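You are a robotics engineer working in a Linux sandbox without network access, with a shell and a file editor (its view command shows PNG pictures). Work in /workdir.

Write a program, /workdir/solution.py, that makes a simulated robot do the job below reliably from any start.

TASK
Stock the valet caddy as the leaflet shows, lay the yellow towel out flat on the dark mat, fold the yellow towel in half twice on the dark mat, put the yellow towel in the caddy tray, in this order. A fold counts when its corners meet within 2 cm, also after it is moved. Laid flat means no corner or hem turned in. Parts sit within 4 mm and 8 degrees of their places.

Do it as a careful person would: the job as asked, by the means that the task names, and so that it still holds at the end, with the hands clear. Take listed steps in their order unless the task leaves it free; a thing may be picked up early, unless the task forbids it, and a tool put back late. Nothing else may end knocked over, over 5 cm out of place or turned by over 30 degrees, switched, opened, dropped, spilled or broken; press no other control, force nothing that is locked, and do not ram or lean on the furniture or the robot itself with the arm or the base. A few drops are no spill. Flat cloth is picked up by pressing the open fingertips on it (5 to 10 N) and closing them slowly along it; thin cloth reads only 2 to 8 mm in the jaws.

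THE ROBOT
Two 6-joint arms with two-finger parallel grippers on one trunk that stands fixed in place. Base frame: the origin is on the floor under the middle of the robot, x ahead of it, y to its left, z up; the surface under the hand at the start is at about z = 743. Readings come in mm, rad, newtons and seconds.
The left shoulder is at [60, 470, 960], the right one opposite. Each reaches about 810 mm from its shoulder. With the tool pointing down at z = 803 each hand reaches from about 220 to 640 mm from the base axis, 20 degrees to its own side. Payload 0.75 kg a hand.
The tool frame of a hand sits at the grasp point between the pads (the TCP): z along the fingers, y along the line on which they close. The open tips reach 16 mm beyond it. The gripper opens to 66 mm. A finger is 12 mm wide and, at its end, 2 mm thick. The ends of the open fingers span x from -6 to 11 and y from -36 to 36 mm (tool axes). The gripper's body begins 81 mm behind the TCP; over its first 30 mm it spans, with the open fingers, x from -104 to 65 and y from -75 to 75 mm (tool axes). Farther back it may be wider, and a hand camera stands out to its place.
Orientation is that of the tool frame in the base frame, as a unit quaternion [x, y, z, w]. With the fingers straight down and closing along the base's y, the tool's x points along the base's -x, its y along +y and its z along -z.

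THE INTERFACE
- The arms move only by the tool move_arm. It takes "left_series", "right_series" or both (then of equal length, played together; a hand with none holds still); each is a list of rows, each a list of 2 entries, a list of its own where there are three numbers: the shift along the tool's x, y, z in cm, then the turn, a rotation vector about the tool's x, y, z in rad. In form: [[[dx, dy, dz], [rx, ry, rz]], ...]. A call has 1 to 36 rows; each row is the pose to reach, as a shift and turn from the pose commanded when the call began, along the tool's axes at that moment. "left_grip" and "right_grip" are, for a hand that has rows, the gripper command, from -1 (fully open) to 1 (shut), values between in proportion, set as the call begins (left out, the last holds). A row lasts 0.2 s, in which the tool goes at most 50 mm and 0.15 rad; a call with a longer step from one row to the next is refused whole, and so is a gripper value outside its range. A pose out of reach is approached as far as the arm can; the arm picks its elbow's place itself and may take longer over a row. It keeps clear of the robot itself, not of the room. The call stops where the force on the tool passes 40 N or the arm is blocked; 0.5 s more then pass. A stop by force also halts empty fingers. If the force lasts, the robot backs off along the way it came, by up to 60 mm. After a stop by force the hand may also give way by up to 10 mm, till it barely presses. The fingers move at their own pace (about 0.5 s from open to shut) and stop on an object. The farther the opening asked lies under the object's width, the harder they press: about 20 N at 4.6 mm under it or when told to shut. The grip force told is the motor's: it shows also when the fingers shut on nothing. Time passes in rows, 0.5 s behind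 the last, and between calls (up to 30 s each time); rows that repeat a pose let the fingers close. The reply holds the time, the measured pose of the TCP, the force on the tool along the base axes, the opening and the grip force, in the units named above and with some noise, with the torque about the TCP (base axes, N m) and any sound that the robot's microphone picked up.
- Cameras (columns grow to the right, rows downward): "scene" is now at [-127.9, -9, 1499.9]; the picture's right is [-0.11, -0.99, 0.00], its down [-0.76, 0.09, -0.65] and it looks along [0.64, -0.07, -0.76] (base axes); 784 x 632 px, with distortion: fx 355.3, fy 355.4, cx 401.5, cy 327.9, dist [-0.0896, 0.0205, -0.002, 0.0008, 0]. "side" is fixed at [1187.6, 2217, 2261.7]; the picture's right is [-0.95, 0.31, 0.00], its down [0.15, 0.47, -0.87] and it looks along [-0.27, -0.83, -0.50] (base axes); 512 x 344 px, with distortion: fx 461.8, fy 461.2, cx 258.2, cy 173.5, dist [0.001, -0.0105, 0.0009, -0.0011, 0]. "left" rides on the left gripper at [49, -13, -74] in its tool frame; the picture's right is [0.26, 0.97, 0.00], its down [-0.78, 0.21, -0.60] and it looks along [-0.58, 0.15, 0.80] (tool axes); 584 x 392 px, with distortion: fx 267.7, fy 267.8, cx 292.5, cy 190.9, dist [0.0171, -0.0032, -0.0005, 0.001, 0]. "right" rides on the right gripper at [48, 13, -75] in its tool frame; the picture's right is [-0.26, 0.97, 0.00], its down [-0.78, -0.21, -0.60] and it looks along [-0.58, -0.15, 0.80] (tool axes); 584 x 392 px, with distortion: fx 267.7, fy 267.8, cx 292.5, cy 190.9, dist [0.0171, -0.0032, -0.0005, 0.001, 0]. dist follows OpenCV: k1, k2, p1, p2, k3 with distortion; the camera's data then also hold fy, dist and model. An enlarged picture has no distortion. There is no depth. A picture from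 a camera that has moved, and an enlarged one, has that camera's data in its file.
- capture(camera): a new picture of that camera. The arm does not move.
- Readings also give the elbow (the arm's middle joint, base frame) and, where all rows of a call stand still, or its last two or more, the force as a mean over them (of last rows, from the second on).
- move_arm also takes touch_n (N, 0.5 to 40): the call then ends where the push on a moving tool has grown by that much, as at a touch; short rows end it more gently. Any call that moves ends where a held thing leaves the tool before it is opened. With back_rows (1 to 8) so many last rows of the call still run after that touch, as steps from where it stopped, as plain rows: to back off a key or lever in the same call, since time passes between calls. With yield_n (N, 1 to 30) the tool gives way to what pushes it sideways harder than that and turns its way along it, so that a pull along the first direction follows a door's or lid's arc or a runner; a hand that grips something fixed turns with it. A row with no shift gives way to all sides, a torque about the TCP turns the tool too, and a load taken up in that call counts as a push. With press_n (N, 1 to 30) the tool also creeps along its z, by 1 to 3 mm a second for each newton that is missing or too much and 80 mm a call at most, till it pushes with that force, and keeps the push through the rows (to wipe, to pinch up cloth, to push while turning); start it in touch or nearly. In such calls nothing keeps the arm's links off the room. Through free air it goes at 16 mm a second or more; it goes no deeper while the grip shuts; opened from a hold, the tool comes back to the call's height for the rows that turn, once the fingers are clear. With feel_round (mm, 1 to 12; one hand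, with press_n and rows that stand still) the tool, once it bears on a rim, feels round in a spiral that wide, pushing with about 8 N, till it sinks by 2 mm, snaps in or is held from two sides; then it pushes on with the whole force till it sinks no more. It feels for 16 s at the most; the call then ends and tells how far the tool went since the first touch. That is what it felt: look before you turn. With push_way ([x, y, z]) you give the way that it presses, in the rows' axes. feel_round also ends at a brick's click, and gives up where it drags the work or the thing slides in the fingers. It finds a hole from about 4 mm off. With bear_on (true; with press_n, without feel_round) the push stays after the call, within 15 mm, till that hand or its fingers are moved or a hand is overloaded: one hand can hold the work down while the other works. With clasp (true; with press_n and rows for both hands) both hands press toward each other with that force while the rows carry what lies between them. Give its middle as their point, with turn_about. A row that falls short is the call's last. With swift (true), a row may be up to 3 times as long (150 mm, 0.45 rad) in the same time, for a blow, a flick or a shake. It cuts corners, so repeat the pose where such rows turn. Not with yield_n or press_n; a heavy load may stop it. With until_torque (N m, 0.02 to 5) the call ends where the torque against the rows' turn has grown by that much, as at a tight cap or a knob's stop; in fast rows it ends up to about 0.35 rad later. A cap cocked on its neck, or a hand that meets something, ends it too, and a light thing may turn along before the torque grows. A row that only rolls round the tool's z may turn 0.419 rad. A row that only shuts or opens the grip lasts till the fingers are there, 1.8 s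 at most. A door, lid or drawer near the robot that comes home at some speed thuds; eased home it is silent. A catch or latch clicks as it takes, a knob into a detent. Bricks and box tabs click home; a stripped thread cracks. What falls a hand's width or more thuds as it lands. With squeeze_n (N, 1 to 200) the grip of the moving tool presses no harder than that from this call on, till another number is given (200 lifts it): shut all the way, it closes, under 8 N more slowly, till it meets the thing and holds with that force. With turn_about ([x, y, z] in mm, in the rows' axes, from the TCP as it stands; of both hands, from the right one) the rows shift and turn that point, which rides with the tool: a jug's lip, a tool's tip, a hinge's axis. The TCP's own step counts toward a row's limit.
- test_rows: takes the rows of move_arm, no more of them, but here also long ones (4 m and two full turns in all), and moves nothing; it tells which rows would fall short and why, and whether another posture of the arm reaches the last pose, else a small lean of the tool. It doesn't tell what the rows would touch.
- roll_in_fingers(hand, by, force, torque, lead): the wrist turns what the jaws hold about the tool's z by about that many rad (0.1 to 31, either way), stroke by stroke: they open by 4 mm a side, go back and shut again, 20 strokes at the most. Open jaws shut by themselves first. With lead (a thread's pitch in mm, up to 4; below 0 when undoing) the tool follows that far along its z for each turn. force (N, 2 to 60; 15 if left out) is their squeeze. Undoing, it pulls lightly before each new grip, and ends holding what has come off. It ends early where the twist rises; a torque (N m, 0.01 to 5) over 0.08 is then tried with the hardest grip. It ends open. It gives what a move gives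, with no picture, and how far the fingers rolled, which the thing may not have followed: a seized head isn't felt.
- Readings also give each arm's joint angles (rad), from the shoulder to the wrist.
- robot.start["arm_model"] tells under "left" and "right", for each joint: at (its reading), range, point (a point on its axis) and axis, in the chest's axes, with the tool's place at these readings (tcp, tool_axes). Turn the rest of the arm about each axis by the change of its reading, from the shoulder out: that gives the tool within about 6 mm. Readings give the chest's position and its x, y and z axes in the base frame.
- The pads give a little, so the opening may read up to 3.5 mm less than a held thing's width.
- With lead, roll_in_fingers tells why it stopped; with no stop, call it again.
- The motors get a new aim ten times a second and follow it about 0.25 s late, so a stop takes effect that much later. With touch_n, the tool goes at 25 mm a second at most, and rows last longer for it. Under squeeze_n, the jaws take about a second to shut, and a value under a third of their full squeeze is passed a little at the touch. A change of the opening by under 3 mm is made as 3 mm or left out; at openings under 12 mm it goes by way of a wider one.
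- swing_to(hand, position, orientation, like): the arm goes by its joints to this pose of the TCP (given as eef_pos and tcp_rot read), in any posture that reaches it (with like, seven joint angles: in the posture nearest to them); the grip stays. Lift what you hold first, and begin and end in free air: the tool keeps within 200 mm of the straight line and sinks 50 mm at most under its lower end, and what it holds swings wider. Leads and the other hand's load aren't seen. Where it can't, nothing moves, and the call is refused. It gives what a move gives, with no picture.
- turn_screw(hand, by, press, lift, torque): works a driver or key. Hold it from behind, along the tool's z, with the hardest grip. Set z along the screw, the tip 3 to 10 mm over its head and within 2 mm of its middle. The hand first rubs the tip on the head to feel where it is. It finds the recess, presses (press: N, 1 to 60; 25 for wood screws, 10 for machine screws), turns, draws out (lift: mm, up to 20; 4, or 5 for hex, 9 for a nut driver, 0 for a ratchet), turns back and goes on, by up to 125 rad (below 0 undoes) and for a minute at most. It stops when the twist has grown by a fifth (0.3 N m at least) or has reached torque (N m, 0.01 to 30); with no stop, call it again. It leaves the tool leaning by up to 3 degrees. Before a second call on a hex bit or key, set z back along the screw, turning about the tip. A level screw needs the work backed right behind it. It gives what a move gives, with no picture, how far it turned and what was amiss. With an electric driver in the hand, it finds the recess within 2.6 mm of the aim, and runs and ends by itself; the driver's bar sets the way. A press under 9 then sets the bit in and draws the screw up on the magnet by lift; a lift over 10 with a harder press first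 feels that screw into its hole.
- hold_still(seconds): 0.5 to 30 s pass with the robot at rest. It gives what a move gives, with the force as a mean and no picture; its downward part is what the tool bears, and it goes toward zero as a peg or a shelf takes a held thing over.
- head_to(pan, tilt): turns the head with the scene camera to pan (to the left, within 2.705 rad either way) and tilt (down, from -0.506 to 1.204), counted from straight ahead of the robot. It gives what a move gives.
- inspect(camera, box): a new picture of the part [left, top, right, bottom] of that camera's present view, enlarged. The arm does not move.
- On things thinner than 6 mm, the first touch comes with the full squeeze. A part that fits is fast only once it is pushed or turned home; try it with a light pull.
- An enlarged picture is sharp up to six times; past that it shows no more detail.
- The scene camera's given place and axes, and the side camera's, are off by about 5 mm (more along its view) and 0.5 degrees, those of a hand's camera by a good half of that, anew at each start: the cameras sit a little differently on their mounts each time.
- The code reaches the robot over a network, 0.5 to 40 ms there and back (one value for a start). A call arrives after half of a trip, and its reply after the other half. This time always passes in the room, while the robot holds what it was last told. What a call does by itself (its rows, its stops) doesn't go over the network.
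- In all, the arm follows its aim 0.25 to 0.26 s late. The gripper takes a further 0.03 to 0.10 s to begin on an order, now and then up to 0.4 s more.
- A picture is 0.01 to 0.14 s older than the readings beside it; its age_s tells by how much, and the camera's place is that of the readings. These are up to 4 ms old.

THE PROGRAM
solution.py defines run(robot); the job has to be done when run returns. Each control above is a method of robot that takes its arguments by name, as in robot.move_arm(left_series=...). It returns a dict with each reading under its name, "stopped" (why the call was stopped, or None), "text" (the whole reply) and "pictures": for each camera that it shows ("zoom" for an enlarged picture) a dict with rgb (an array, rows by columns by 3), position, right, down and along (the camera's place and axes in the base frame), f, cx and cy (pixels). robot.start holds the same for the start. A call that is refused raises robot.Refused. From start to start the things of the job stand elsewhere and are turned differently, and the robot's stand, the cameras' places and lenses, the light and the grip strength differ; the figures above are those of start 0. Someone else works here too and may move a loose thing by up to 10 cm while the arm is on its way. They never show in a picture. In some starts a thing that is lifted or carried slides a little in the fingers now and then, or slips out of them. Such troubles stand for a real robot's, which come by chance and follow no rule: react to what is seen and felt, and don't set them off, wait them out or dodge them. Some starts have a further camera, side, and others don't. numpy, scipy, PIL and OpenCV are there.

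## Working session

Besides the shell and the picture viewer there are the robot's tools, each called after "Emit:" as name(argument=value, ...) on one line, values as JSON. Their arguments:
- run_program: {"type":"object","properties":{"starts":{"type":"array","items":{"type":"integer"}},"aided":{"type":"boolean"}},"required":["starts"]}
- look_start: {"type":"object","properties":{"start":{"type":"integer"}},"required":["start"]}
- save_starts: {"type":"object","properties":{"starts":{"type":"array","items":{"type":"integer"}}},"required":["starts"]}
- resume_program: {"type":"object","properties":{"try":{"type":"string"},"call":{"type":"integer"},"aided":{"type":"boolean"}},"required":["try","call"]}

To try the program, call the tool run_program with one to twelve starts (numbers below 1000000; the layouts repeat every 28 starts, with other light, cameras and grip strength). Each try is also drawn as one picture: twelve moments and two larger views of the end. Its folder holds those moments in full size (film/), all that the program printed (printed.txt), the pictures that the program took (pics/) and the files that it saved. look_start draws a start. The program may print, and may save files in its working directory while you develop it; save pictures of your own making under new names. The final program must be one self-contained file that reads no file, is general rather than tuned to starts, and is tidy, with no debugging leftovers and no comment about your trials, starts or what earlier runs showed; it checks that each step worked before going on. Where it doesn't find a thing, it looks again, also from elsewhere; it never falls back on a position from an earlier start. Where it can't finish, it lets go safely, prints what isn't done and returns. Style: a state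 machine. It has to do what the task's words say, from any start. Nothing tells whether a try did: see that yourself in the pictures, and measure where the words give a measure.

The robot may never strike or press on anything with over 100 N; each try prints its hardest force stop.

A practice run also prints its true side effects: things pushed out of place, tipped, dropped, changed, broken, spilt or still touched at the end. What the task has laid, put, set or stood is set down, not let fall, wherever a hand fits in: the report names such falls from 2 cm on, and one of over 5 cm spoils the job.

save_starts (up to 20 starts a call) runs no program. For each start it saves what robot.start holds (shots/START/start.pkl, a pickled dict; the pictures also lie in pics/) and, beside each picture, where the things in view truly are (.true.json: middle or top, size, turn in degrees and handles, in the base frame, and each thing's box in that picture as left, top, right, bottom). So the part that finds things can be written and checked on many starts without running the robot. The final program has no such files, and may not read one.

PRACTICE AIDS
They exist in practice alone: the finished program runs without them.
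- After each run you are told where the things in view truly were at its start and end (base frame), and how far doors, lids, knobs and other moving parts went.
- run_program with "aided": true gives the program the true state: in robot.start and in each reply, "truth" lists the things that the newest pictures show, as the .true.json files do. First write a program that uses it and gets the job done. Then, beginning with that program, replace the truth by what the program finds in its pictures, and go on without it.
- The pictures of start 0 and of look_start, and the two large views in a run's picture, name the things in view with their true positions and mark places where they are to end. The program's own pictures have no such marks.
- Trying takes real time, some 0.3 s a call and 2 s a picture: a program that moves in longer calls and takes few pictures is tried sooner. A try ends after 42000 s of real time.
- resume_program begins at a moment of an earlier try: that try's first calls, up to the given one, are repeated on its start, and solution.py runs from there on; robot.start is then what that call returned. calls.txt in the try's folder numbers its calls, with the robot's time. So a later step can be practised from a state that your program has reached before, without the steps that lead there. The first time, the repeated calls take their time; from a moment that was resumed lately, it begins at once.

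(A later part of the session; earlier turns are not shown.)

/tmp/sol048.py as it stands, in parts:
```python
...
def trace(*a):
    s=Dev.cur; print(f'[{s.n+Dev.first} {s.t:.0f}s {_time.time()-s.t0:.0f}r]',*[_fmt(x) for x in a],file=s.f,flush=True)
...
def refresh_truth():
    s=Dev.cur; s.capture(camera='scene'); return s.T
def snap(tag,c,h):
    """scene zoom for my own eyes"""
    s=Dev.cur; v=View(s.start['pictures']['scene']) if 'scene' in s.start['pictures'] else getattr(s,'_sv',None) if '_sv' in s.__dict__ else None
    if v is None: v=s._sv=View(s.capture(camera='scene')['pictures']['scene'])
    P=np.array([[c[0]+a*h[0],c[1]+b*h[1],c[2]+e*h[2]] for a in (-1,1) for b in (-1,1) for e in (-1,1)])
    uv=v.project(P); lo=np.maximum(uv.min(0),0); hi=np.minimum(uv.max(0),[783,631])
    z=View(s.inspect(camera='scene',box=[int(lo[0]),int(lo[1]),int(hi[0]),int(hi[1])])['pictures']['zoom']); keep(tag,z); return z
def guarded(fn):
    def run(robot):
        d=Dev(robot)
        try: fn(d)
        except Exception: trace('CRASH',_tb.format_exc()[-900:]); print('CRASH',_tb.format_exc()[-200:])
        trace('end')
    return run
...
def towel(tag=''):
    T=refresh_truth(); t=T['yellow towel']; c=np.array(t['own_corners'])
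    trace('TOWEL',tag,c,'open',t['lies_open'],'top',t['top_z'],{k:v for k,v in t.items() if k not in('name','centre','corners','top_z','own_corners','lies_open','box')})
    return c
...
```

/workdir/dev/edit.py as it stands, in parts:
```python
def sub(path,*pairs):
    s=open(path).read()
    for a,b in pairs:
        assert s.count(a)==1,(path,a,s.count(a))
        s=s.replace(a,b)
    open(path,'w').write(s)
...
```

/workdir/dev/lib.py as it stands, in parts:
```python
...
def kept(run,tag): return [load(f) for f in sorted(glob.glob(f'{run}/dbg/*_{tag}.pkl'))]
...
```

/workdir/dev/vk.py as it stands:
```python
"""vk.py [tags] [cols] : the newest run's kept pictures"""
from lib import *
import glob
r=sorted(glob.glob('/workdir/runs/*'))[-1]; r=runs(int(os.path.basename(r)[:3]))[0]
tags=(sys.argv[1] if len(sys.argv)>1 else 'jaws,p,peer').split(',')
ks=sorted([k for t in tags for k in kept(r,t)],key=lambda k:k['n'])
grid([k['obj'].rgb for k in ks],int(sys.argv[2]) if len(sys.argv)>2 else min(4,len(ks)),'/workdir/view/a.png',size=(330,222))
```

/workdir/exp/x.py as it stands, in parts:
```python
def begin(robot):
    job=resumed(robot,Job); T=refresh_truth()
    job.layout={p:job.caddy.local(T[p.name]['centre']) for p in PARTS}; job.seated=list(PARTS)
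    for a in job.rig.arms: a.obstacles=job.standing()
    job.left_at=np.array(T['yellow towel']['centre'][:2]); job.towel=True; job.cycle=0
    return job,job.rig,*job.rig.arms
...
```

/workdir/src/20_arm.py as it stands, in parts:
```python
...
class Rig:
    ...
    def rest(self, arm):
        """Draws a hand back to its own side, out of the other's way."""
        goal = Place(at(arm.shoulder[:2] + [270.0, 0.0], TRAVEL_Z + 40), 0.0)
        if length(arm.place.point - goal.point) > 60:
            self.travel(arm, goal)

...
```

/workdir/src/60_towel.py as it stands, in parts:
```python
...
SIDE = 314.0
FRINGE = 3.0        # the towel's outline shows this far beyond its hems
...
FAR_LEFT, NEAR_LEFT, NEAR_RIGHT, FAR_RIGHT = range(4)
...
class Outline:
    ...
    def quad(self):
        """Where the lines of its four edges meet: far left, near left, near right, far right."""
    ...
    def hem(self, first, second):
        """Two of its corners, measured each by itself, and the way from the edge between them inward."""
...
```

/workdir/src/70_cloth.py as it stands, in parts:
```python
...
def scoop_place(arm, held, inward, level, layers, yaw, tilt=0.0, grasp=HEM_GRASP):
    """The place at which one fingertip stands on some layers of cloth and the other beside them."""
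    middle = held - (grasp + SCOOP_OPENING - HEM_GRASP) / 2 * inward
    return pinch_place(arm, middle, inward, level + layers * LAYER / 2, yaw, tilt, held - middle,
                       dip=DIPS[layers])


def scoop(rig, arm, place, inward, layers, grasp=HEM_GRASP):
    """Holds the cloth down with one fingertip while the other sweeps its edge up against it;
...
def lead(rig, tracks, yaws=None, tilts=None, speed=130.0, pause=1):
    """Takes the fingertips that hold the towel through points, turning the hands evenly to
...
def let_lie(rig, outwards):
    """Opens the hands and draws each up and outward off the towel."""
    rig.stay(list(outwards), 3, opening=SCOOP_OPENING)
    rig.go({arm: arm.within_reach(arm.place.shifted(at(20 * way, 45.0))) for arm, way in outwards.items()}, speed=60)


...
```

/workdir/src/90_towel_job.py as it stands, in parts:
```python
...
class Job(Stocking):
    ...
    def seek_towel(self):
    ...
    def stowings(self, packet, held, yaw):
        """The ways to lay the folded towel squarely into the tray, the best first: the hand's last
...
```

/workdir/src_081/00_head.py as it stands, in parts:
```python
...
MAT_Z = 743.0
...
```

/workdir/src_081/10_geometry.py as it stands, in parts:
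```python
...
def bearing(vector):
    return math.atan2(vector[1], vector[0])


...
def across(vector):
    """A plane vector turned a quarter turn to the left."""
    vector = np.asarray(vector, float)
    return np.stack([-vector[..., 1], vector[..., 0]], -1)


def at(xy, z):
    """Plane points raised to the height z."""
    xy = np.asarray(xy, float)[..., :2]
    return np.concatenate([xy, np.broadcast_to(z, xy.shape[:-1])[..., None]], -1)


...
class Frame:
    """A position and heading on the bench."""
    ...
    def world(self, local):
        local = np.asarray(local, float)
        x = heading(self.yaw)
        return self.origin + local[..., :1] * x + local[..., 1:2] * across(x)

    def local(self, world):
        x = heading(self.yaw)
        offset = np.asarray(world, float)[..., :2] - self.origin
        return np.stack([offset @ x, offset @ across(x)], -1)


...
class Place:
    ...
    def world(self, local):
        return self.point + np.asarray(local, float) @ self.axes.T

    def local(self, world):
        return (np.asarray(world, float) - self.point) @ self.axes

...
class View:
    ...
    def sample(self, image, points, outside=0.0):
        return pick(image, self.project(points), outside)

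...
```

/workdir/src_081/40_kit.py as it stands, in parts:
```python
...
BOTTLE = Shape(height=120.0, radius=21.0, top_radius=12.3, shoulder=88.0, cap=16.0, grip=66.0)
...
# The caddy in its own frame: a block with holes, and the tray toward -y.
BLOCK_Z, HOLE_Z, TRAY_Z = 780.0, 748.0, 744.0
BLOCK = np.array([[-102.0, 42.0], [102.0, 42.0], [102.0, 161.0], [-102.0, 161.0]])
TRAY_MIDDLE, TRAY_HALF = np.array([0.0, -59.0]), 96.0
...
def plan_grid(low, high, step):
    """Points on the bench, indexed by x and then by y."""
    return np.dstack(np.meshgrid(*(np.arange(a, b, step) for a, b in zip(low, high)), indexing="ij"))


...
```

View /workdir/view/a.png

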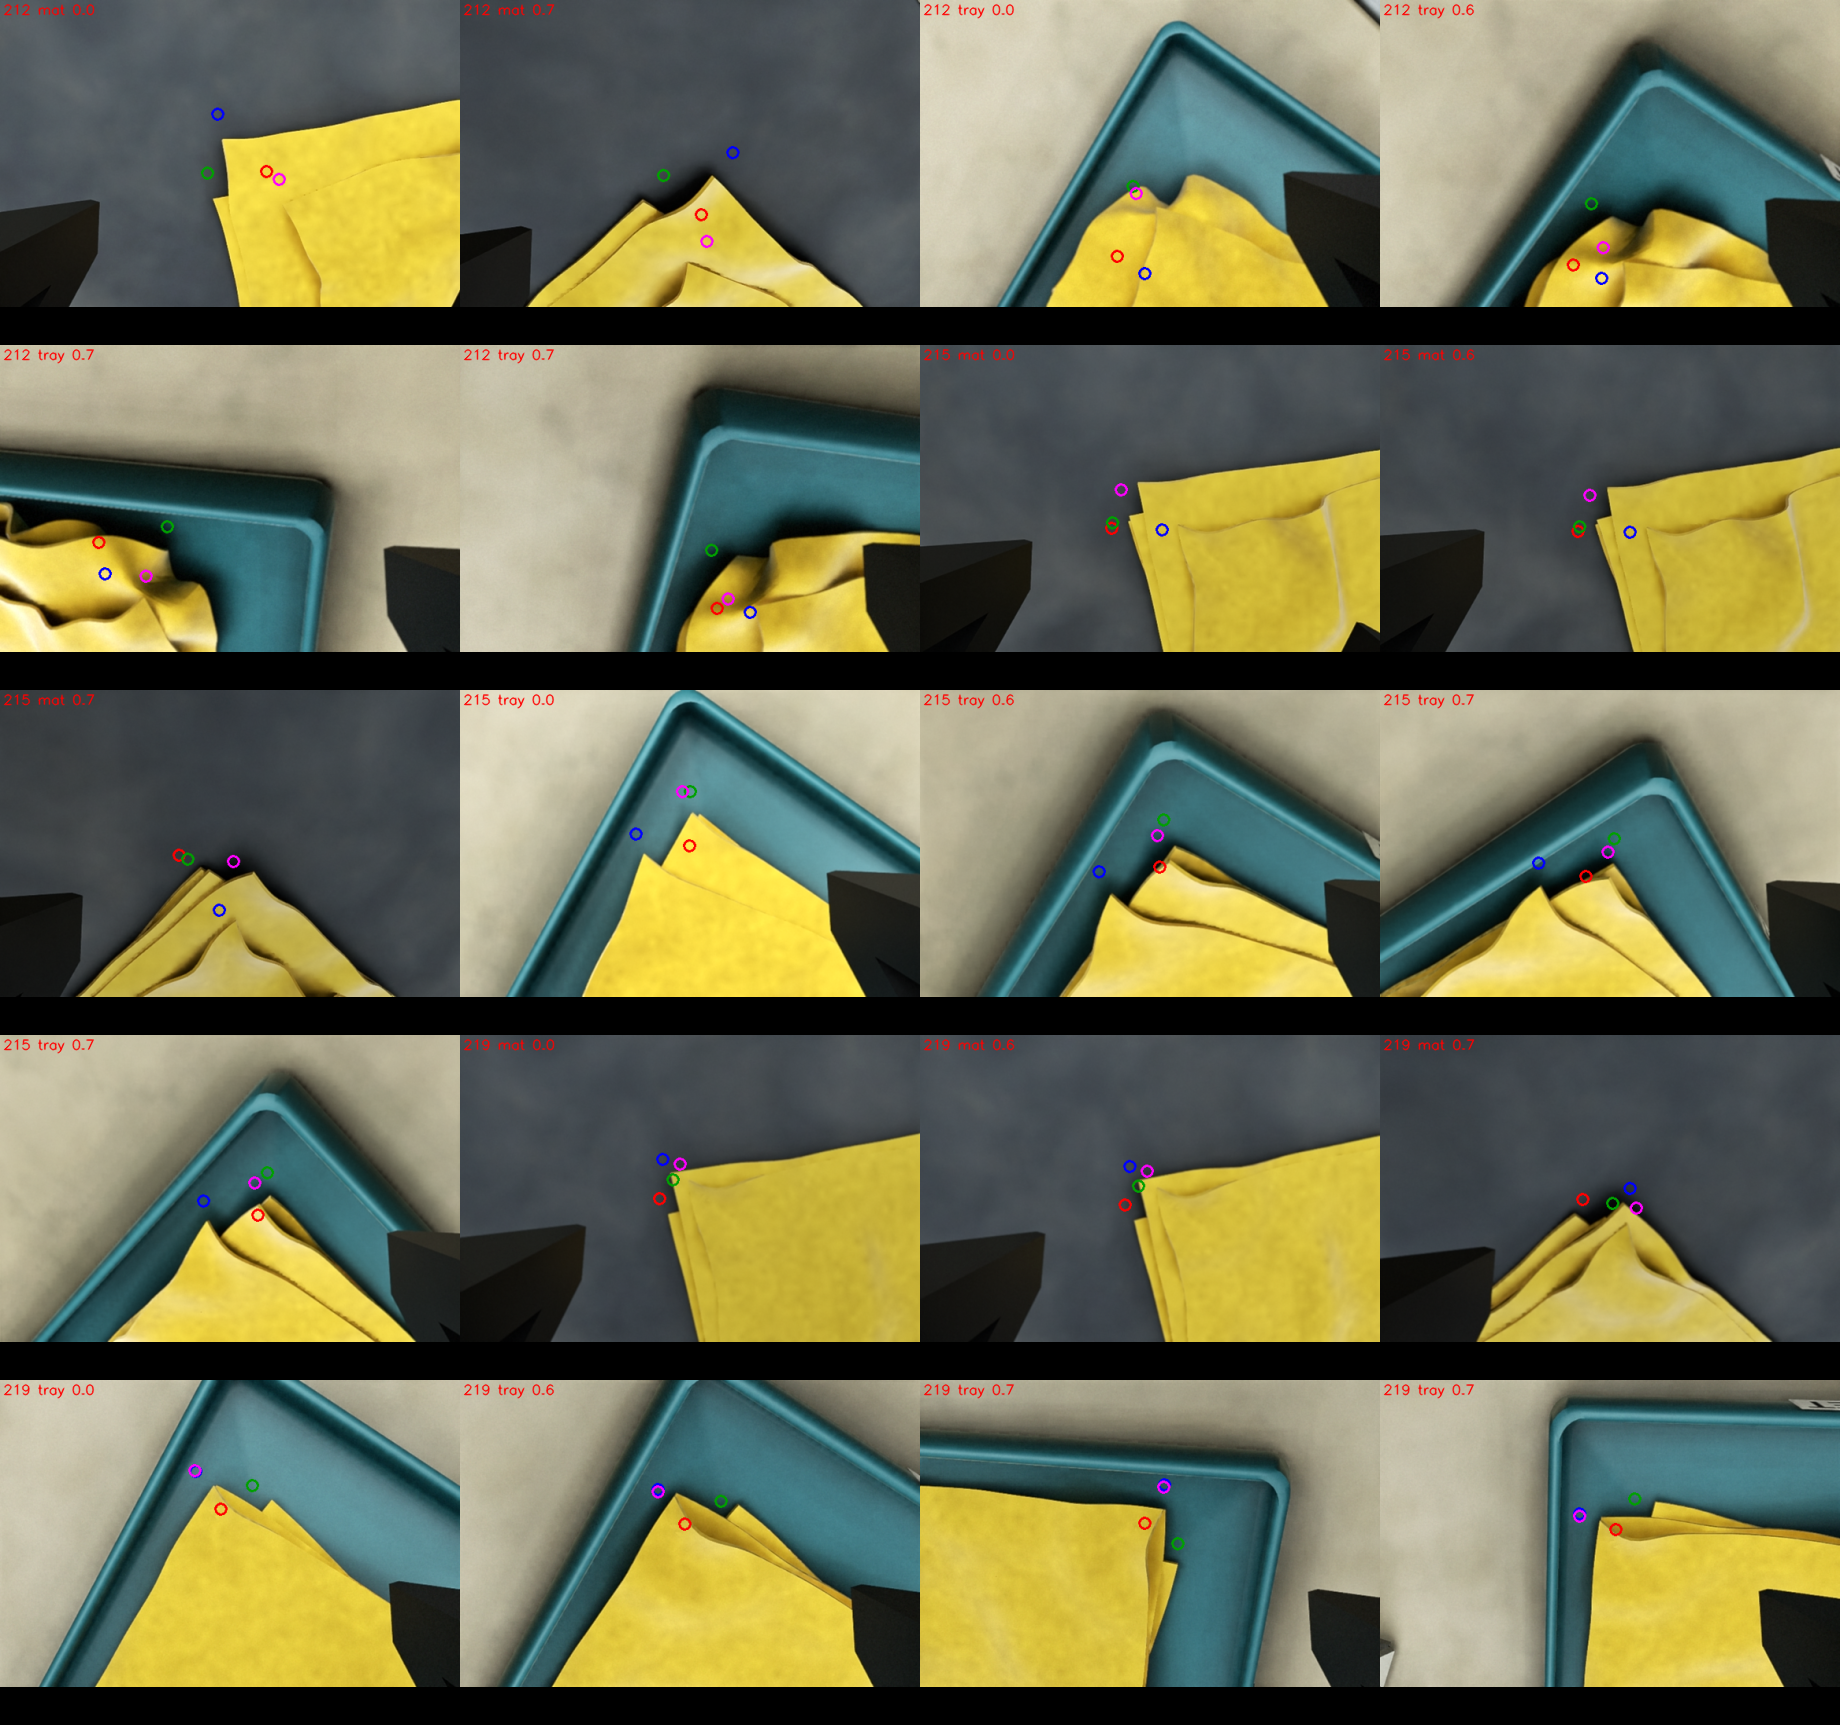

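```bash
cd /workdir/dev; cat > rim.py <<'E'
from lib import *
for s in (215,219):
    ks=[k for k in kept(f'/workdir/runs/089_start{s}','peer') if k['stage']=='tray']
    t=ks[0]['truth']['valet caddy']; F=Frame(np.array(t['centre'][:2]),math.radians(t['yaw'])); print({k:v for k,v in t.items() if k!='box'})
    c=F.local(np.array(ks[0]['truth']['yellow towel']['own_corners'])).mean(0); print(c)
    corner=TRAY_MIDDLE+np.sign(c-TRAY_MIDDLE)*98
    g=plan_grid(corner-25,corner+25,0.5); w=(np.abs(np.abs(g-TRAY_MIDDLE).max(-1)-98)<7)
    for z in range(750,790,4):
        ims=[k['obj'].sample(k['obj'].rgb.astype(np.float32),at(F.world(g),z))[...,1][w] for k in ks]
        print(z,round(np.corrcoef(ims)[np.triu_indices(len(ims),1)].mean(),2),end='; ')
    print()
E
python3 rim.py; cat x.sh l.sh b.sh; sed -n 1,40p ../exp/x.py; grep -n 'def clearance' -A16 ../src/*.py | cut -d- -f3- ; grep -n '==\|TOWEL' ../runs/088_start25/log.txt | tail -8 | cut -c1-190
```

```text
{'name': 'valet caddy', 'centre': [394.0, -407.0, 760.0], 'size': [204.0, 322.0, 40.0], 'yaw': 88.0, 'tilt': 0, 'foot_top_z': [740.0, 780.0]}
[  76.03 -121.42]
750 0.02; 754 -0.09; 758 -0.05; 762 0.19; 766 0.28; 770 0.17; 774 0.08; 778 -0.01; 782 -0.06; 786 -0.09; 
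{'name': 'valet caddy', 'centre': [476.0, -385.0, 760.0], 'size': [204.0, 322.0, 40.0], 'yaw': 20.0, 'tilt': 0, 'foot_top_z': [740.0, 780.0]}
[  74.44 -123.67]
750 0.1; 754 0.06; 758 0.04; 762 0.01; 766 -0.03; 770 -0.07; 774 -0.09; 778 -0.09; 782 -0.08; 786 -0.08; 
#!/bin/bash
# x.sh RUN CALL exp : builds a resumed experiment
cd /workdir/dev; python3 mkres.py $1:$2; cd ..; dev/b.sh res x $3; date
#!/bin/bash
# l.sh [pattern] : the newest run's log
d=$(ls -d /workdir/runs/* | tail -1); basename $d; grep -E "${1:-TOWEL|ERR|DRAG|more|CRASH|TROUBLE|!|Error|scooped|FOLD|TRAY|] end}" $d/log.txt | sed -E 's/^\[([0-9]+) [0-9]+s ([0-9]+)r\]/\1 \2r/; s/\.0([],])/\1/g; s/ \{\}$//' | cut -c1-${2:-170}
#!/bin/bash
# b.sh exp1 exp2 ... : concatenates experiments and builds
cd /workdir; rm -f /tmp/exp.py; for f in "$@"; do cat exp/$f.py >> /tmp/exp.py; done; python3 dev/build.py /tmp/exp.py
def begin(robot):
    job=resumed(robot,Job); T=refresh_truth()
    job.layout={p:job.caddy.local(T[p.name]['centre']) for p in PARTS}; job.seated=list(PARTS)
    for a in job.rig.arms: a.obstacles=job.standing()
    job.left_at=np.array(T['yellow towel']['centre'][:2]); job.towel=True; job.cycle=0
    return job,job.rig,*job.rig.arms
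def VARIANT(job): return 0
def corners_now(tag=''): return towel(tag)
def peek(rig,arm,corner,outward,slant=0.6,tag='peer'):
    try:
        v=peer(rig,arm,corner[:2],outward,slant); refresh_truth(); keep(tag,v,p=corner[:2],outward=outward)
    except Trouble as t: trace('no peek',t)
def drag_spot(rig,arm,spot,shift,level,force=PRESS,way=None):
    way=unit(shift) if way is None else way
    place=pinch_place(arm,spot,way,level,arm.azimuth(spot),stroke=shift)
    press_down(rig,arm,place,0.0); a=arm.place.tip
    rig.press({arm:shift},force,rows=3+int(length(shift)/8)); trace('DRAG',spot,shift,'landed',a,'went',arm.place.tip-a)
    rest=shift-(arm.place.tip-a)[:2]
    if length(rest)>2: rig.press({arm:rest},force,rows=3); trace('   more',arm.place.tip-a)
    lift_off(rig,[arm])
def scoop2(rig,arm,held,inward,layers,yaw,grasp=HEM_GRASP,step=None,tilt=0.):
    step=1.65*layers-0.9 if step is None else step
    middle = held - (grasp + SCOOP_OPENING - HEM_GRASP) / 2 * inward
    place=pinch_place(arm, middle, inward, MAT_Z + layers * LAYER / 2, yaw, tilt, held - middle, dip=step / (grasp + 6))
    trace('place',place.yaw,place.lean)
    return scoop(rig,arm,place,inward,grasp)
def top_view(job,tag='end'):
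    for a in job.rig.arms: job.rig.rest(a)
    c=towel(tag); trace('FOLD',fold_dist(c)); T=Dev.cur.T['yellow towel']; snap('p',at(np.array(T['centre']),750.),(120,120,20))
def put_tips(rig,goals,tries=2,speed=30,**kw):
    for _ in range(tries):
        rig.go({a:a.place.with_tip(g) for a,g in goals.items()},speed=speed,pause=2,**kw)
    trace('ERR tips',*[a.place.tip-g for a,g in goals.items()])
def release_pat(rig,ways,see=lambda t:None):
    arms=list(ways); base={a:a.place.tip for a in arms}
    rig.stay(arms,2,opening=16.); see('opened')
    put_tips(rig,{a:base[a]+at(8*ways[a],12.) for a in arms},1,opening=44.)
    put_tips(rig,{a:base[a]+at(31*ways[a],10.) for a in arms},1); see('over')
    put_tips(rig,{a:base[a]+at(38*ways[a],-2.) for a in arms},1)
    for a in arms: land(rig,a)
../src/50_handling.py:19:def clearance(place, opening, standing):
    """How far the hand at a place stays from the robot's deck and the standing parts."""
    points, body = place.world(hand_points(opening)), place.world(BODY_POINTS)
    gaps = [np.maximum(body[:, 0] - DECK_X, body[:, 2] - DECK_Z) - 10]
    for shape, foot in standing:
        apart, above = length(points[:, :2] - foot[:2]), points[:, 2] - foot[2]
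        gaps += [np.maximum(apart - shape.radius, above - shape.height + shape.cap),
                 np.maximum(apart - shape.top_radius, above - shape.height)]
    return np.concatenate(gaps).min()


@dataclass
class Load:
    """How an upright part sits in the fingers: its foot in the tool's axes, and how far the
    tool leans along its heading."""
    part: Part
    foot: np.ndarray
22:[838 1330s 159r] TOWEL placed [[495.0,57.0,765.0],[527.0,66.0,753.0],[534.0,57.0,751.0],[496.0,46.0,763.0]] open 0.27 top 767.00 {}
24:[849 1344s 183r] TOWEL rough [[507.0,69.0,757.0],[527.0,65.0,755.0],[534.0,57.0,751.0],[517.0,52.0,752.0]] open 0.27 top 766.00 {}
27:[850 1344s 184r] TOWEL fold2 [[507.0,69.0,757.0],[527.0,65.0,755.0],[534.0,57.0,751.0],[517.0,52.0,752.0]] open 0.27 top 766.00 {}
39:[869 1377s 264r] TOWEL smoothed [[512.0,78.0,751.0],[527.0,66.0,753.0],[535.0,59.0,749.0],[521.0,57.0,751.0]] open 0.27 top 764.00 {}
51:[895 1424s 337r] TOWEL held3 [[512.0,78.0,750.0],[527.0,66.0,753.0],[536.0,60.0,749.0],[521.0,57.0,751.0]] open 0.25 top 787.00 {}
53:[897 1429s 360r] TOWEL hang4 [[531.0,20.0,916.0],[506.0,2.0,901.0],[531.0,5.0,918.0],[522.0,4.0,925.0]] open 0.10 top 1072.00 {}
55:[903 1440s 416r] TOWEL in [[566.0,-345.0,753.0],[572.0,-368.0,750.0],[591.0,-373.0,753.0],[570.0,-361.0,747.0]] open 0.24 top 787.00 {}
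57:[911 1447s 433r] TOWEL tray [[566.0,-344.0,751.0],[572.0,-368.0,749.0],[591.0,-372.0,752.0],[570.0,-360.0,746.0]] open 0.26 top 778.00 {}
```

```bash
cd /workdir; cat src/00_head.py; cat src/80_stock.py; cat dev/dry2.py
```

```text
"""Stocks the valet caddy, then spreads, folds and stows the yellow towel."""
import copy
import itertools
import math
import re
from collections import Counter
from contextlib import suppress
from dataclasses import dataclass, field, replace
from enum import Enum, auto

import cv2
import numpy as np
from scipy import ndimage
from scipy.optimize import least_squares, linear_sum_assignment
from scipy.spatial.transform import Rotation

# Lengths are in mm and angles in rad, in the robot's base frame unless noted.
UP = np.array([0.0, 0.0, 1.0])
MAT_Z = 743.0
BENCH_Z = 740.0
MAT_HALF = np.array([200.0, 210.0])
WORK_AREA = np.array([[-235.0, -480.0], [200.0, 548.0]])    # the bench, from the mat's middle
DECK_X, DECK_Z = 170.0, 835.0       # front edge and top of the robot's own deck
TIP = 16.0                          # the fingertips reach this far beyond the TCP
FULL_OPENING = 66.0
TRAVEL_Z = 1010.0                   # a held bottle clears the standing ones


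class Trouble(Exception):
    """A step did not work out; the state machine decides what to do about it."""


# ---------------------------------------------------------------- the job

class State(Enum):
    CALIBRATE = auto()
    READ_LEAFLET = auto()
    FIND_CADDY = auto()
    FIND_PARTS = auto()
    NEXT_PART = auto()
    HAND_OVER = auto()
    SEAT_PART = auto()
    CHECK_STOCK = auto()
    FIND_TOWEL = auto()
    DRAW_OUT = auto()
    DOUBLE = auto()
    TAKE_SECOND = auto()
    OPEN_OUT = auto()
    SPREAD = auto()
    SMOOTH_OUT = auto()
    FOLD_ONCE = auto()
    TURN_TOWEL = auto()
    FOLD_AGAIN = auto()
    STOW = auto()
    CHECK_TRAY = auto()
    DONE = auto()


class Stocking:
    """The states that find the bench's things and stock the caddy."""

    def __init__(self, robot):
        self.rig = Rig(robot)
        self.first_views = [View(picture) for name, picture in robot.start["pictures"].items() if name != "side"]
        self.failures = Counter()
        self.mat = self.caddy = self.layout = self.part = None
        self.feet = {}          # where the parts stand that are not yet in the caddy
        self.seated = []

    def standing(self, but=None):
        loose = [(part.shape, foot) for part, foot in self.feet.items() if part is not but]
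        return loose + [(part.shape, self.seat_of(part)) for part in self.seated]

    def seat_of(self, part):
        return at(self.caddy.world(self.layout[part]), HOLE_Z)

    def level_at(self, xy):
        return MAT_Z if np.all(np.abs(self.mat.local(xy)) < MAT_HALF) else BENCH_Z

    def looks(self, arm, targets, distance, turn=0):
        """Views down on some points; each further turn takes them from another side."""
        views = []
        for target in targets:
            places = arm.viewpoints(target, distance, HOVER_Z + 40)
            if places:
                self.rig.travel(arm, places[turn % len(places)], height=HOVER_Z + 40,
                                opening=FULL_OPENING, pause=2)
                views.append(self.rig.look(arm))
        return views

    def calibrate(self):
        rig, turn = self.rig, self.failures[State.CALIBRATE]
        mat = self.mat or rough_mat(self.first_views)
        middle = mat.origin if mat else rig.left.shoulder[:2] * [1, 0] + [400.0, 0.0]
        for arm in rig.arms:
            rig.rest(arm)
        shots = [shot for arm in rig.arms for shot in survey(rig, arm, middle, 1 - 0.06 * turn)]
        self.mat = rough_mat([view for _, view in shots])
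        if self.mat is None:
            raise Trouble("the mat is not to be seen")
        self.mat, misfit = calibrate(rig, self.mat, shots)
        trace('cal', self.mat.origin, self.mat.yaw * 1000, misfit)  # dev
        keep('cal', dict(mat=self.mat, L=(rig.left.offsets, rig.left.mount), R=(rig.right.offsets, rig.right.mount)))  # dev
        if misfit > 0.6:
            raise Trouble("the pictures of the mat do not agree")
        for arm in rig.arms:
            balance_white(arm, self.mat, [view for own, view in shots if own is arm])
        return State.READ_LEAFLET

    def read_leaflet(self):
        rig, arm, turn = self.rig, self.rig.right, self.failures[State.READ_LEAFLET]
        for sideways in (-200, -80, -320, 40, 160):
            target = at(self.mat.world([MAT_HALF[0] + 90, sideways - 30 * turn]), 850.0 - 20 * turn)
            place = arm.aimed(target, 400, 0.0, np.array([0.7 - 0.1 * turn, 0.0]))
            if not arm.reaches(place):
                continue
            rig.go({arm: place}, opening=FULL_OPENING, pause=2)
            view = rig.look(arm)
            keep('leaf', view)  # dev
            for corners in caddy_drawings(view)[:3]:
                close = rig.enlarge(arm, view, view.origin + 400 * view.sight(corners) @ view.axes.T, 8)
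                keep('leafz', close)  # dev
                for outline in caddy_drawings(close)[:2]:
                    self.layout = read_drawing(close, outline)
                    if self.layout:
                        trace('leaflet', sideways, [self.layout[part][0] for part in PARTS])  # dev
                        return State.FIND_CADDY
        raise Trouble("the leaflet could not be read")

    def refined_caddy(self, view, caddy):
        for part in self.seated:
            view = without(view, part.shape, at(caddy.world(self.layout[part]), HOLE_Z))
        return measure_caddy(view, caddy, [self.layout[part] for part in self.seated])

    def locate_caddy(self, turn=0):
        arm, views = self.rig.right, []
        around = self.caddy.origin if self.caddy else self.mat.world([0.0, -2 * MAT_HALF[1]])
        for shift in ([0, 0], [0, -150], [120, 0], [-100, 0], [0, 150]):
            views += self.looks(arm, [at(around + shift, BLOCK_Z)], 420, turn)
            caddy, sure = find_caddy(views, around - 250, around + 250)
            trace('caddy', sure, caddy and caddy.origin)  # dev
            if sure > 0.45:
                for view in self.looks(arm, [at(caddy.world(BLOCK.mean(0)), BLOCK_Z)], 330, turn):
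                    views.append(view)
                    caddy = find_caddy([view], caddy.origin - 30, caddy.origin + 30)[0] or caddy
                    caddy = self.refined_caddy(view, caddy)
                    if caddy:
                        self.caddy = caddy
                        return view
        raise Trouble("the caddy is not to be seen")

    def find_caddy(self):
        self.locate_caddy(self.failures[State.FIND_CADDY])
        self.rig.rest(self.rig.right)
        return State.FIND_PARTS

    def find_parts(self):
        rig, turn = self.rig, sum(self.failures.values())
        wanted = [part for part in PARTS if part not in self.seated]
        low, high = self.mat.origin + WORK_AREA
        views = []
        for arm, rows, least in ((rig.left, (480, 330), 0.45), (rig.left, (180, 40), 0.4),
                                 (rig.right, (-100, -350), 0.3)):
            rig.rest(rig.other(arm))
            spots = [[-130, rows[1]], [-130, rows[0]], [20, rows[0]], [20, rows[1]]]
            views += self.looks(arm, at(self.mat.world(spots), 800.0), 360, turn)
            found = find_parts(views, wanted, low, high)
            keep('items', views)  # dev
            trace('parts', *[(part.colour, xy, sure) for part, (xy, sure) in found.items()])  # dev
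            self.feet = {part: at(xy, self.level_at(xy)) for part, (xy, sure) in found.items() if sure > least}
            if len(self.feet) == len(wanted) and (turn == 0 or arm is rig.right):
                return State.NEXT_PART
        raise Trouble("not all parts are to be seen")

    def next_part(self):
        if not self.feet:
            return State.CHECK_STOCK
        middle = self.handover_spot()
        self.part = min(self.feet, key=lambda part: (part.shape is STICK, self.layout[part][0] != 0,
                                                     length(self.feet[part] - middle)))
        near = length(self.feet[self.part][:2] - self.rig.right.shoulder[:2]) < 570
        return State.SEAT_PART if near else State.HAND_OVER

    def handover_spot(self, part=None):
        """A free spot on the mat, as near to both shoulders as may be."""
        spots = self.mat.world(plan_grid(30 - MAT_HALF, MAT_HALF - 29, 10.0).reshape(-1, 2))
        cost = np.max([length(spots - arm.shoulder[:2]) for arm in self.rig.arms], 0)
        cost += 2 * np.maximum(DECK_X + 125 - spots[:, 0], 0)
        for _, foot in self.standing(but=part) if part else []:
            cost += 3 * np.maximum(90 - length(spots - foot[:2]), 0)
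        return at(spots[cost.argmin()], MAT_Z)

    def hand_over(self):
        rig, part = self.rig, self.part
        standing = self.standing(but=part)
        rig.rest(rig.right)
        pick_up(rig, rig.left, part, self.feet[part], grips(part), standing)
        self.feet[part] = set_down(rig, rig.left, self.handover_spot(part), standing)
        return State.SEAT_PART

    def seat_part(self):
        rig, arm, part = self.rig, self.rig.right, self.part
        rig.rest(rig.left)
        standing = self.standing(but=part)
        load = best_grip(rig, arm, grips(part), self.seat_of(part), standing)[0]
        pick_up(rig, arm, part, self.feet[part], [load], standing)
        yaw = best_grip(rig, arm, [arm.load], self.seat_of(part), standing)[1].yaw
        peek = 7 * heading(yaw)     # so that the hole shows beside the held part
        carry(rig, arm, at(self.seat_of(part)[:2] + peek, BLOCK_Z + 30), yaw, standing)
        for attempt in range(3):
            view = check_load(rig, arm, play=3.0 if attempt else 1.2)
            view = without(view, part.shape, arm.place.world(arm.load.foot))
            caddy = self.refined_caddy(view, self.caddy)
            if caddy is None:
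                raise Trouble("the caddy is not where it was")
            trace('  caddy moved', caddy.origin - self.caddy.origin, (caddy.yaw - self.caddy.yaw) * 1000)  # dev
            self.caddy = caddy
            nudge = 1.5 * (attempt > 0) * heading(2.4 * (attempt + 2 * self.failures[State.SEAT_PART]))
            if sink_into(rig, arm, self.seat_of(part)[:2] + nudge, yaw):
                release(rig, arm)
                report(part)  # dev
                del self.feet[part]
                self.seated.append(part)
                return State.NEXT_PART if self.in_its_hole(rig.look(arm), part) else State.CHECK_STOCK
            rig.go({arm: [arm.load.place(at(self.seat_of(part)[:2] + shift, BLOCK_Z + 25), yaw)
                          for shift in (0.0, peek)]}, speed=50, pause=2)
        raise Trouble(f"the {part.name} does not go into its hole")

    def in_its_hole(self, view, part):
        seat = self.seat_of(part)
        sure = find_parts([view], [part], seat[:2] - 6, seat[:2] + 6, HOLE_Z)[part][1]
        trace('  seated', part.colour, sure)  # dev
        return sure > 0.35

    def check_stock(self):
        """Looks at the caddy, and again from other sides at each part that does not show in its hole."""
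        arm = self.rig.right
        view = self.locate_caddy(self.failures[State.CHECK_STOCK])
        keep('stock', view, caddy=self.caddy)  # dev
        missing = []
        for part in self.seated:
            top = self.seat_of(part) + part.shape.height * UP
            closer = (other for turn in range(4) for other in self.looks(arm, [top], 240, turn))
            if not any(self.in_its_hole(seen, part) for seen in itertools.chain([view], closer)):
                missing.append(part)
        self.rig.rest(arm)
        self.seated = [part for part in self.seated if part not in missing]
        if missing:
            raise Trouble(f"the {missing[0].name} does not stand in its hole")
        return State.FIND_TOWEL if len(self.seated) == len(PARTS) else State.FIND_PARTS

    def let_go(self):
        """Stands a held part on the mat and raises both hands."""
        for arm in self.rig.arms:
            arm.load = arm.load and felt_load(arm)
            if arm.load:
                self.feet[self.part] = set_down(self.rig, arm, self.handover_spot(self.part),
                                                self.standing(but=self.part))


"""dry2.py [-v] [-f] layouts.. : kinematic dry run of the towel states (-f: from the flat towel on)"""
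from mock import *
import lib,traceback
g=vars(lib); nop=lambda *a,**k:None
g.update(towel=lambda *a:np.zeros((4,3)),scene=nop,jaws=nop,snap=nop,closeup=nop,fold_dist=lambda *a:np.zeros(6),refresh_truth=nop,examine=nop,trace=lambda *a:print(*a) if '-v' in sys.argv else None,has_cloth=lambda *a:True)
def rect(c,w,h,a=0.): return Frame(np.array(c,float),a).world(np.array([[1,1],[-1,1],[-1,-1],[1,-1]])*[w/2,h/2])
def dry(n):
    var=int(os.environ.get('VAR',4*(n%3))); g['VARIANT']=lambda j:var; off=np.array(eval(os.environ.get('OFF','0,0')),float)
    job=make(n); rig=job.rig; L,R=rig.arms; job.locate_caddy=lambda *a:rig.rest(R)
    lc,sk=job.lower_corner,job.seek_towel
    def meet(arm,edge,inset):
        rig.polys=[rect(edge.world([-75,0])+off/3+[25*(rig.state=='FOLD_AGAIN'),0],160,span(rig)+42,edge.yaw)]
        return lc(arm,edge,inset)
    def seek():
        if rig.state=='TURN_TOWEL': rig.polys=[rect(job.left_at+off/3,320,163)]
        return sk()
    job.lower_corner,job.seek_towel=meet,seek
    st=State.FIND_TOWEL; c=job.mat.world([110,370]); rig.polys=[c+np.array([[-160,0],[-60,-100],[80,-70],[80,70],[-60,100]])]; seq=[]
    spot=job.on_mat_near(EASY_REACH)
    if '-f' in sys.argv: rig.polys=[rect(spot+off,320,320)]; job.left_at=spot; job.towel=1; job.spreads=2; job.smoothed=True
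    try:
        while st is not State.DONE and len(seq)<24:
            rig.state=st.name; rig.taut=268
            if st is State.DOUBLE: h=L.place.tip[:2]; rig.polys=[h+np.array([[0,0],[-90,-290],[0,-380],[90,-290]])]; rig.taut=330
            if st is State.TAKE_SECOND: h=L.place.tip[:2]; rig.polys=[h+np.array([[0,0],[-215,-215],[0,-430]])]
            if st is State.OPEN_OUT: rig.polys=[rect(job.free_near(EASY_REACH)+off,290,320)]
            if st is State.SPREAD: rig.polys=[rect(spot+off,320,320)]
            if st is State.CHECK_TRAY: rig.polys=[rect(job.caddy.world(TRAY_MIDDLE),160,160,job.caddy.yaw)]
            seq.append(st.name); st=getattr(job,st.name.lower())()
        print(n,LAYOUTS[n][0],var,'ok',[s for s in seq if '[' in s],round(rig.maxlean,2))
    except Exception as e:
        tb=traceback.extract_tb(sys.exc_info()[2]); print(n,LAYOUTS[n][0],var,seq[-1],repr(e)[:150],[(f.name,f.lineno) for f in tb[1:5]])
    for k,v in rig.worst.items():
        if v[0]<{'floor':12,'hands':6,'deck':5,'parts':15}[k[0]]: print('    ',k,v)
    sys.stdout.flush(); return job
if __name__=='__main__':
    for n in [int(a) for a in sys.argv[1:] if a.isdigit()]: dry(n)
```

```bash
cd /workdir; cp -r src src_089; cat dev/edit.py; cat > /tmp/e.py <<'E'
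import sys; sys.path.insert(0,'/workdir/dev')
from edit import *
sub('40_kit','BLOCK_Z, HOLE_Z, TRAY_Z = 780.0, 748.0, 744.0','BLOCK_Z, HOLE_Z, TRAY_Z, RIM_Z = 780.0, 748.0, 744.0, 766.0')
E
python3 /tmp/e.py; cat > exp/x7.py <<'E'
def uv(tag,a,order):
    c=np.array(refresh_truth()['yellow towel']['own_corners'],float)[order]
    R=np.array([[-math.sin(a),math.cos(a),0],[math.cos(a),math.sin(a),0],[0,0,1]])
    trace('REL',tag,*[np.round(R@(p-c[1])) for p in c[[0,2,3]]],c[:,2].min())
def stow2(self,order,grasp,inset,path):
    rig, arm = self.rig, self.rig.right
    rig.rest(rig.left); self.seek_towel()
    corners, inward = self.towel.hem(FAR_RIGHT, NEAR_RIGHT)
    packet = Frame(self.towel.quad().mean(0), bearing(inward) - math.pi / 2)
    held = corners[0] + (FRINGE + grasp) * inward + inset * across(inward)
    place = scoop_place(arm, held, inward, MAT_Z, 4, packet.yaw, grasp=grasp)
    last, way = next(self.stowings(packet, held, place.yaw)); a=bearing(way)+math.pi/2
    uv('before',packet.yaw,order)
    held = scoop(rig, arm, place, inward, 4, grasp); uv('held',packet.yaw,order)
    drop = SIDE / 2 - grasp
    track=np.array([at(last.point[:2]+(s-drop-18)*way,RIM_Z+z) for s,z in path(drop)])
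    high = HOLE_Z + BOTTLE.height + drop + 45
    lead(rig, {arm: [at(held + 20 * inward, MAT_Z + 0.5 * drop), at(held + 0.6 * drop * inward, MAT_Z + drop),
                     at(held + 0.6 * drop * inward, high)]}, speed=90); uv('hung',packet.yaw,order)
    lead(rig, {arm: [at(track[0], high)]}, {arm: last.yaw}, speed=100)
    T=at(self.caddy.world(TRAY_MIDDLE)-40*way, 790.0)
    for i,p in enumerate(track):
        lead(rig, {arm: [p]}, speed=70); uv(str(i),a,order); snap('p',T,(110,110,50))
    let_lie(rig, {arm: way}); rig.rest(arm); uv('tray',a,order); snap('p',T,(110,110,50))
def arc(D,back=25): return [(-50,D-3),(-5,D-12)]+[((D-back)*math.sin(a),(D-back)*math.cos(a)) for a in np.radians([25,50,75])]+[(D-5,5),(D+18,-7)]
def main(robot):
    job,rig,L,R=begin(robot)
    stow2(job,[2,1,0,3],48.,72.,arc)
run=guarded(main)
E
dev/x.sh 088_start25 869 x7
```

```text
def sub(path,*pairs):
    s=open(path).read()
    for a,b in pairs:
        assert s.count(a)==1,(path,a,s.count(a))
        s=s.replace(a,b)
    open(path,'w').write(s)
def between(path,first,last,text):
    s=open(path).read(); a=s.index(first); b=s.index(last,a) if last else len(s)
    open(path,'w').write(s[:a]+text+s[b:])
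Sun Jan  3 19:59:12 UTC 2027Traceback (most recent call last):
  File "/tmp/e.py", line 3, in <module>
    sub('40_kit','BLOCK_Z, HOLE_Z, TRAY_Z = 780.0, 748.0, 744.0','BLOCK_Z, HOLE_Z, TRAY_Z, RIM_Z = 780.0, 748.0, 744.0, 766.0')
    ~~~^^^^^^^^^^^^^^^^^^^^^^^^^^^^^^^^^^^^^^^^^^^^^^^^^^^^^^^^^^^^^^^^^^^^^^^^^^^^^^^^^^^^^^^^^^^^^^^^^^^^^^^^^^^^^^^^^^^^^^^^
  File "/workdir/dev/edit.py", line 2, in sub
    s=open(path).read()
      ~~~~^^^^^^
FileNotFoundError: [Errno 2] No such file or directory: '40_kit'
```

Emit:
resume_program(try="088_start25", call=869, aided=true)

```text
start 25: the program ran to its end; ended at 1407 s after 22 calls; force stops 0; side effects: valet towel is still touched; picture: runs/090_start25/film.png
truly, at the start (base frame, mm): valet caddy middle [513.0, -365.0, 760.0], turned -12.0 degrees; glass cleaner bottle middle [269.0, 479.0, 800.0], turned -76.0 degrees; wax bottle middle [342.0, 296.0, 800.0], turned -97.0 degrees; wheel cleaner bottle middle [330.0, 376.0, 800.0], turned -14.0 degrees; touch-up paint stick middle [415.0, 500.0, 782.0], turned -47.0 degrees; lacquer stick middle [256.0, 340.0, 782.0], turned -54.0 degrees; door seal stick middle [331.0, 453.0, 782.0], turned 34.0 degrees; lock oil stick middle [273.0, 421.0, 782.0], turned -161.0 degrees; yellow towel middle [552.0, 447.0, 755.0], its own corners [[557.0, 467.0, 741.0], [617.0, 397.0, 741.0], [540.0, 395.0, 753.0], [470.0, 579.0, 741.0]], 29% lying open; dark mat top [435.0, 40.0, 743.0], turned -90.0 degrees; caddy tray top [501.0, -423.0, 744.0], turned -12.0 degrees
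truly, at the end (base frame, mm): valet caddy middle [513.0, -365.0, 760.0], turned -12.0 degrees; glass cleaner bottle middle [471.0, -227.0, 808.0], turned -130.0 degrees; wax bottle middle [539.0, -241.0, 808.0], turned 67.0 degrees; wheel cleaner bottle middle [606.0, -255.0, 808.0], turned -84.0 degrees; touch-up paint stick middle [452.0, -284.0, 790.0], turned -146.0 degrees; lacquer stick middle [502.0, -293.0, 790.0], turned 38.0 degrees; door seal stick middle [552.0, -303.0, 790.0], turned -10.0 degrees; lock oil stick middle [602.0, -313.0, 790.0], turned 176.0 degrees; yellow towel middle [446.0, 1.0, 753.0], its own corners [[510.0, 80.0, 749.0], [527.0, 66.0, 752.0], [536.0, 61.0, 748.0], [520.0, 61.0, 751.0]], 23% lying open; dark mat top [435.0, 40.0, 743.0], turned -90.0 degrees; caddy tray top [501.0, -423.0, 744.0], turned -12.0 degrees; valet leaflet middle [797.0, -66.0, 873.0], turned -84.0 degrees
CRASH 543, in stow2
    track=np.array([at(last.point[:2]+(s-drop-18)*way,RIM_Z+z) for s,z in path(drop)])
                                                      ^^^^^
NameError: name 'RIM_Z' is not defined
```

```bash
cd /workdir; dev/l.sh 'REL|CRASH|Trouble|!|scooped|Error'; cd dev; python3 vk.py p 4
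```

```text
090_start25
881 21r REL before [-7,8,-4] [12,-15,-2] [-9,-6,-2] 749.00
890 49r   scooped [459.8,-33.6] [-0.43,1.27] 3.70
891 51r REL held [-5,9,-4] [14,-17,-3] [-5,-7,-1] 748.00
891 51r CRASH Traceback (most recent call last):
NameError: name 'RIM_Z' is not definedTraceback (most recent call last):
  File "/workdir/dev/vk.py", line 7, in <module>
    grid([k['obj'].rgb for k in ks],int(sys.argv[2]) if len(sys.argv)>2 else min(4,len(ks)),'/workdir/view/a.png',size=(330,222))
    ~~~~^^^^^^^^^^^^^^^^^^^^^^^^^^^^^^^^^^^^^^^^^^^^^^^^^^^^^^^^^^^^^^^^^^^^^^^^^^^^^^^^^^^^^^^^^^^^^^^^^^^^^^^^^^^^^^^^^^^^^^^^^
  File "/workdir/dev/common.py", line 29, in grid
    cv2.imwrite(path,np.vstack([np.hstack(out[i:i+cols]) for i in range(0,len(out),cols)])[:,:,::-1])
                     ~~~~~~~~~^^^^^^^^^^^^^^^^^^^^^^^^^^^^^^^^^^^^^^^^^^^^^^^^^^^^^^^^^^^^
    return _nx.concatenate(arrs, 0, dtype=dtype, casting=casting)
           ~~~~~~~~~~~~~~~^^^^^^^^^^^^^^^^^^^^^^^^^^^^^^^^^^^^^^^
ValueError: need at least one array to concatenate
```

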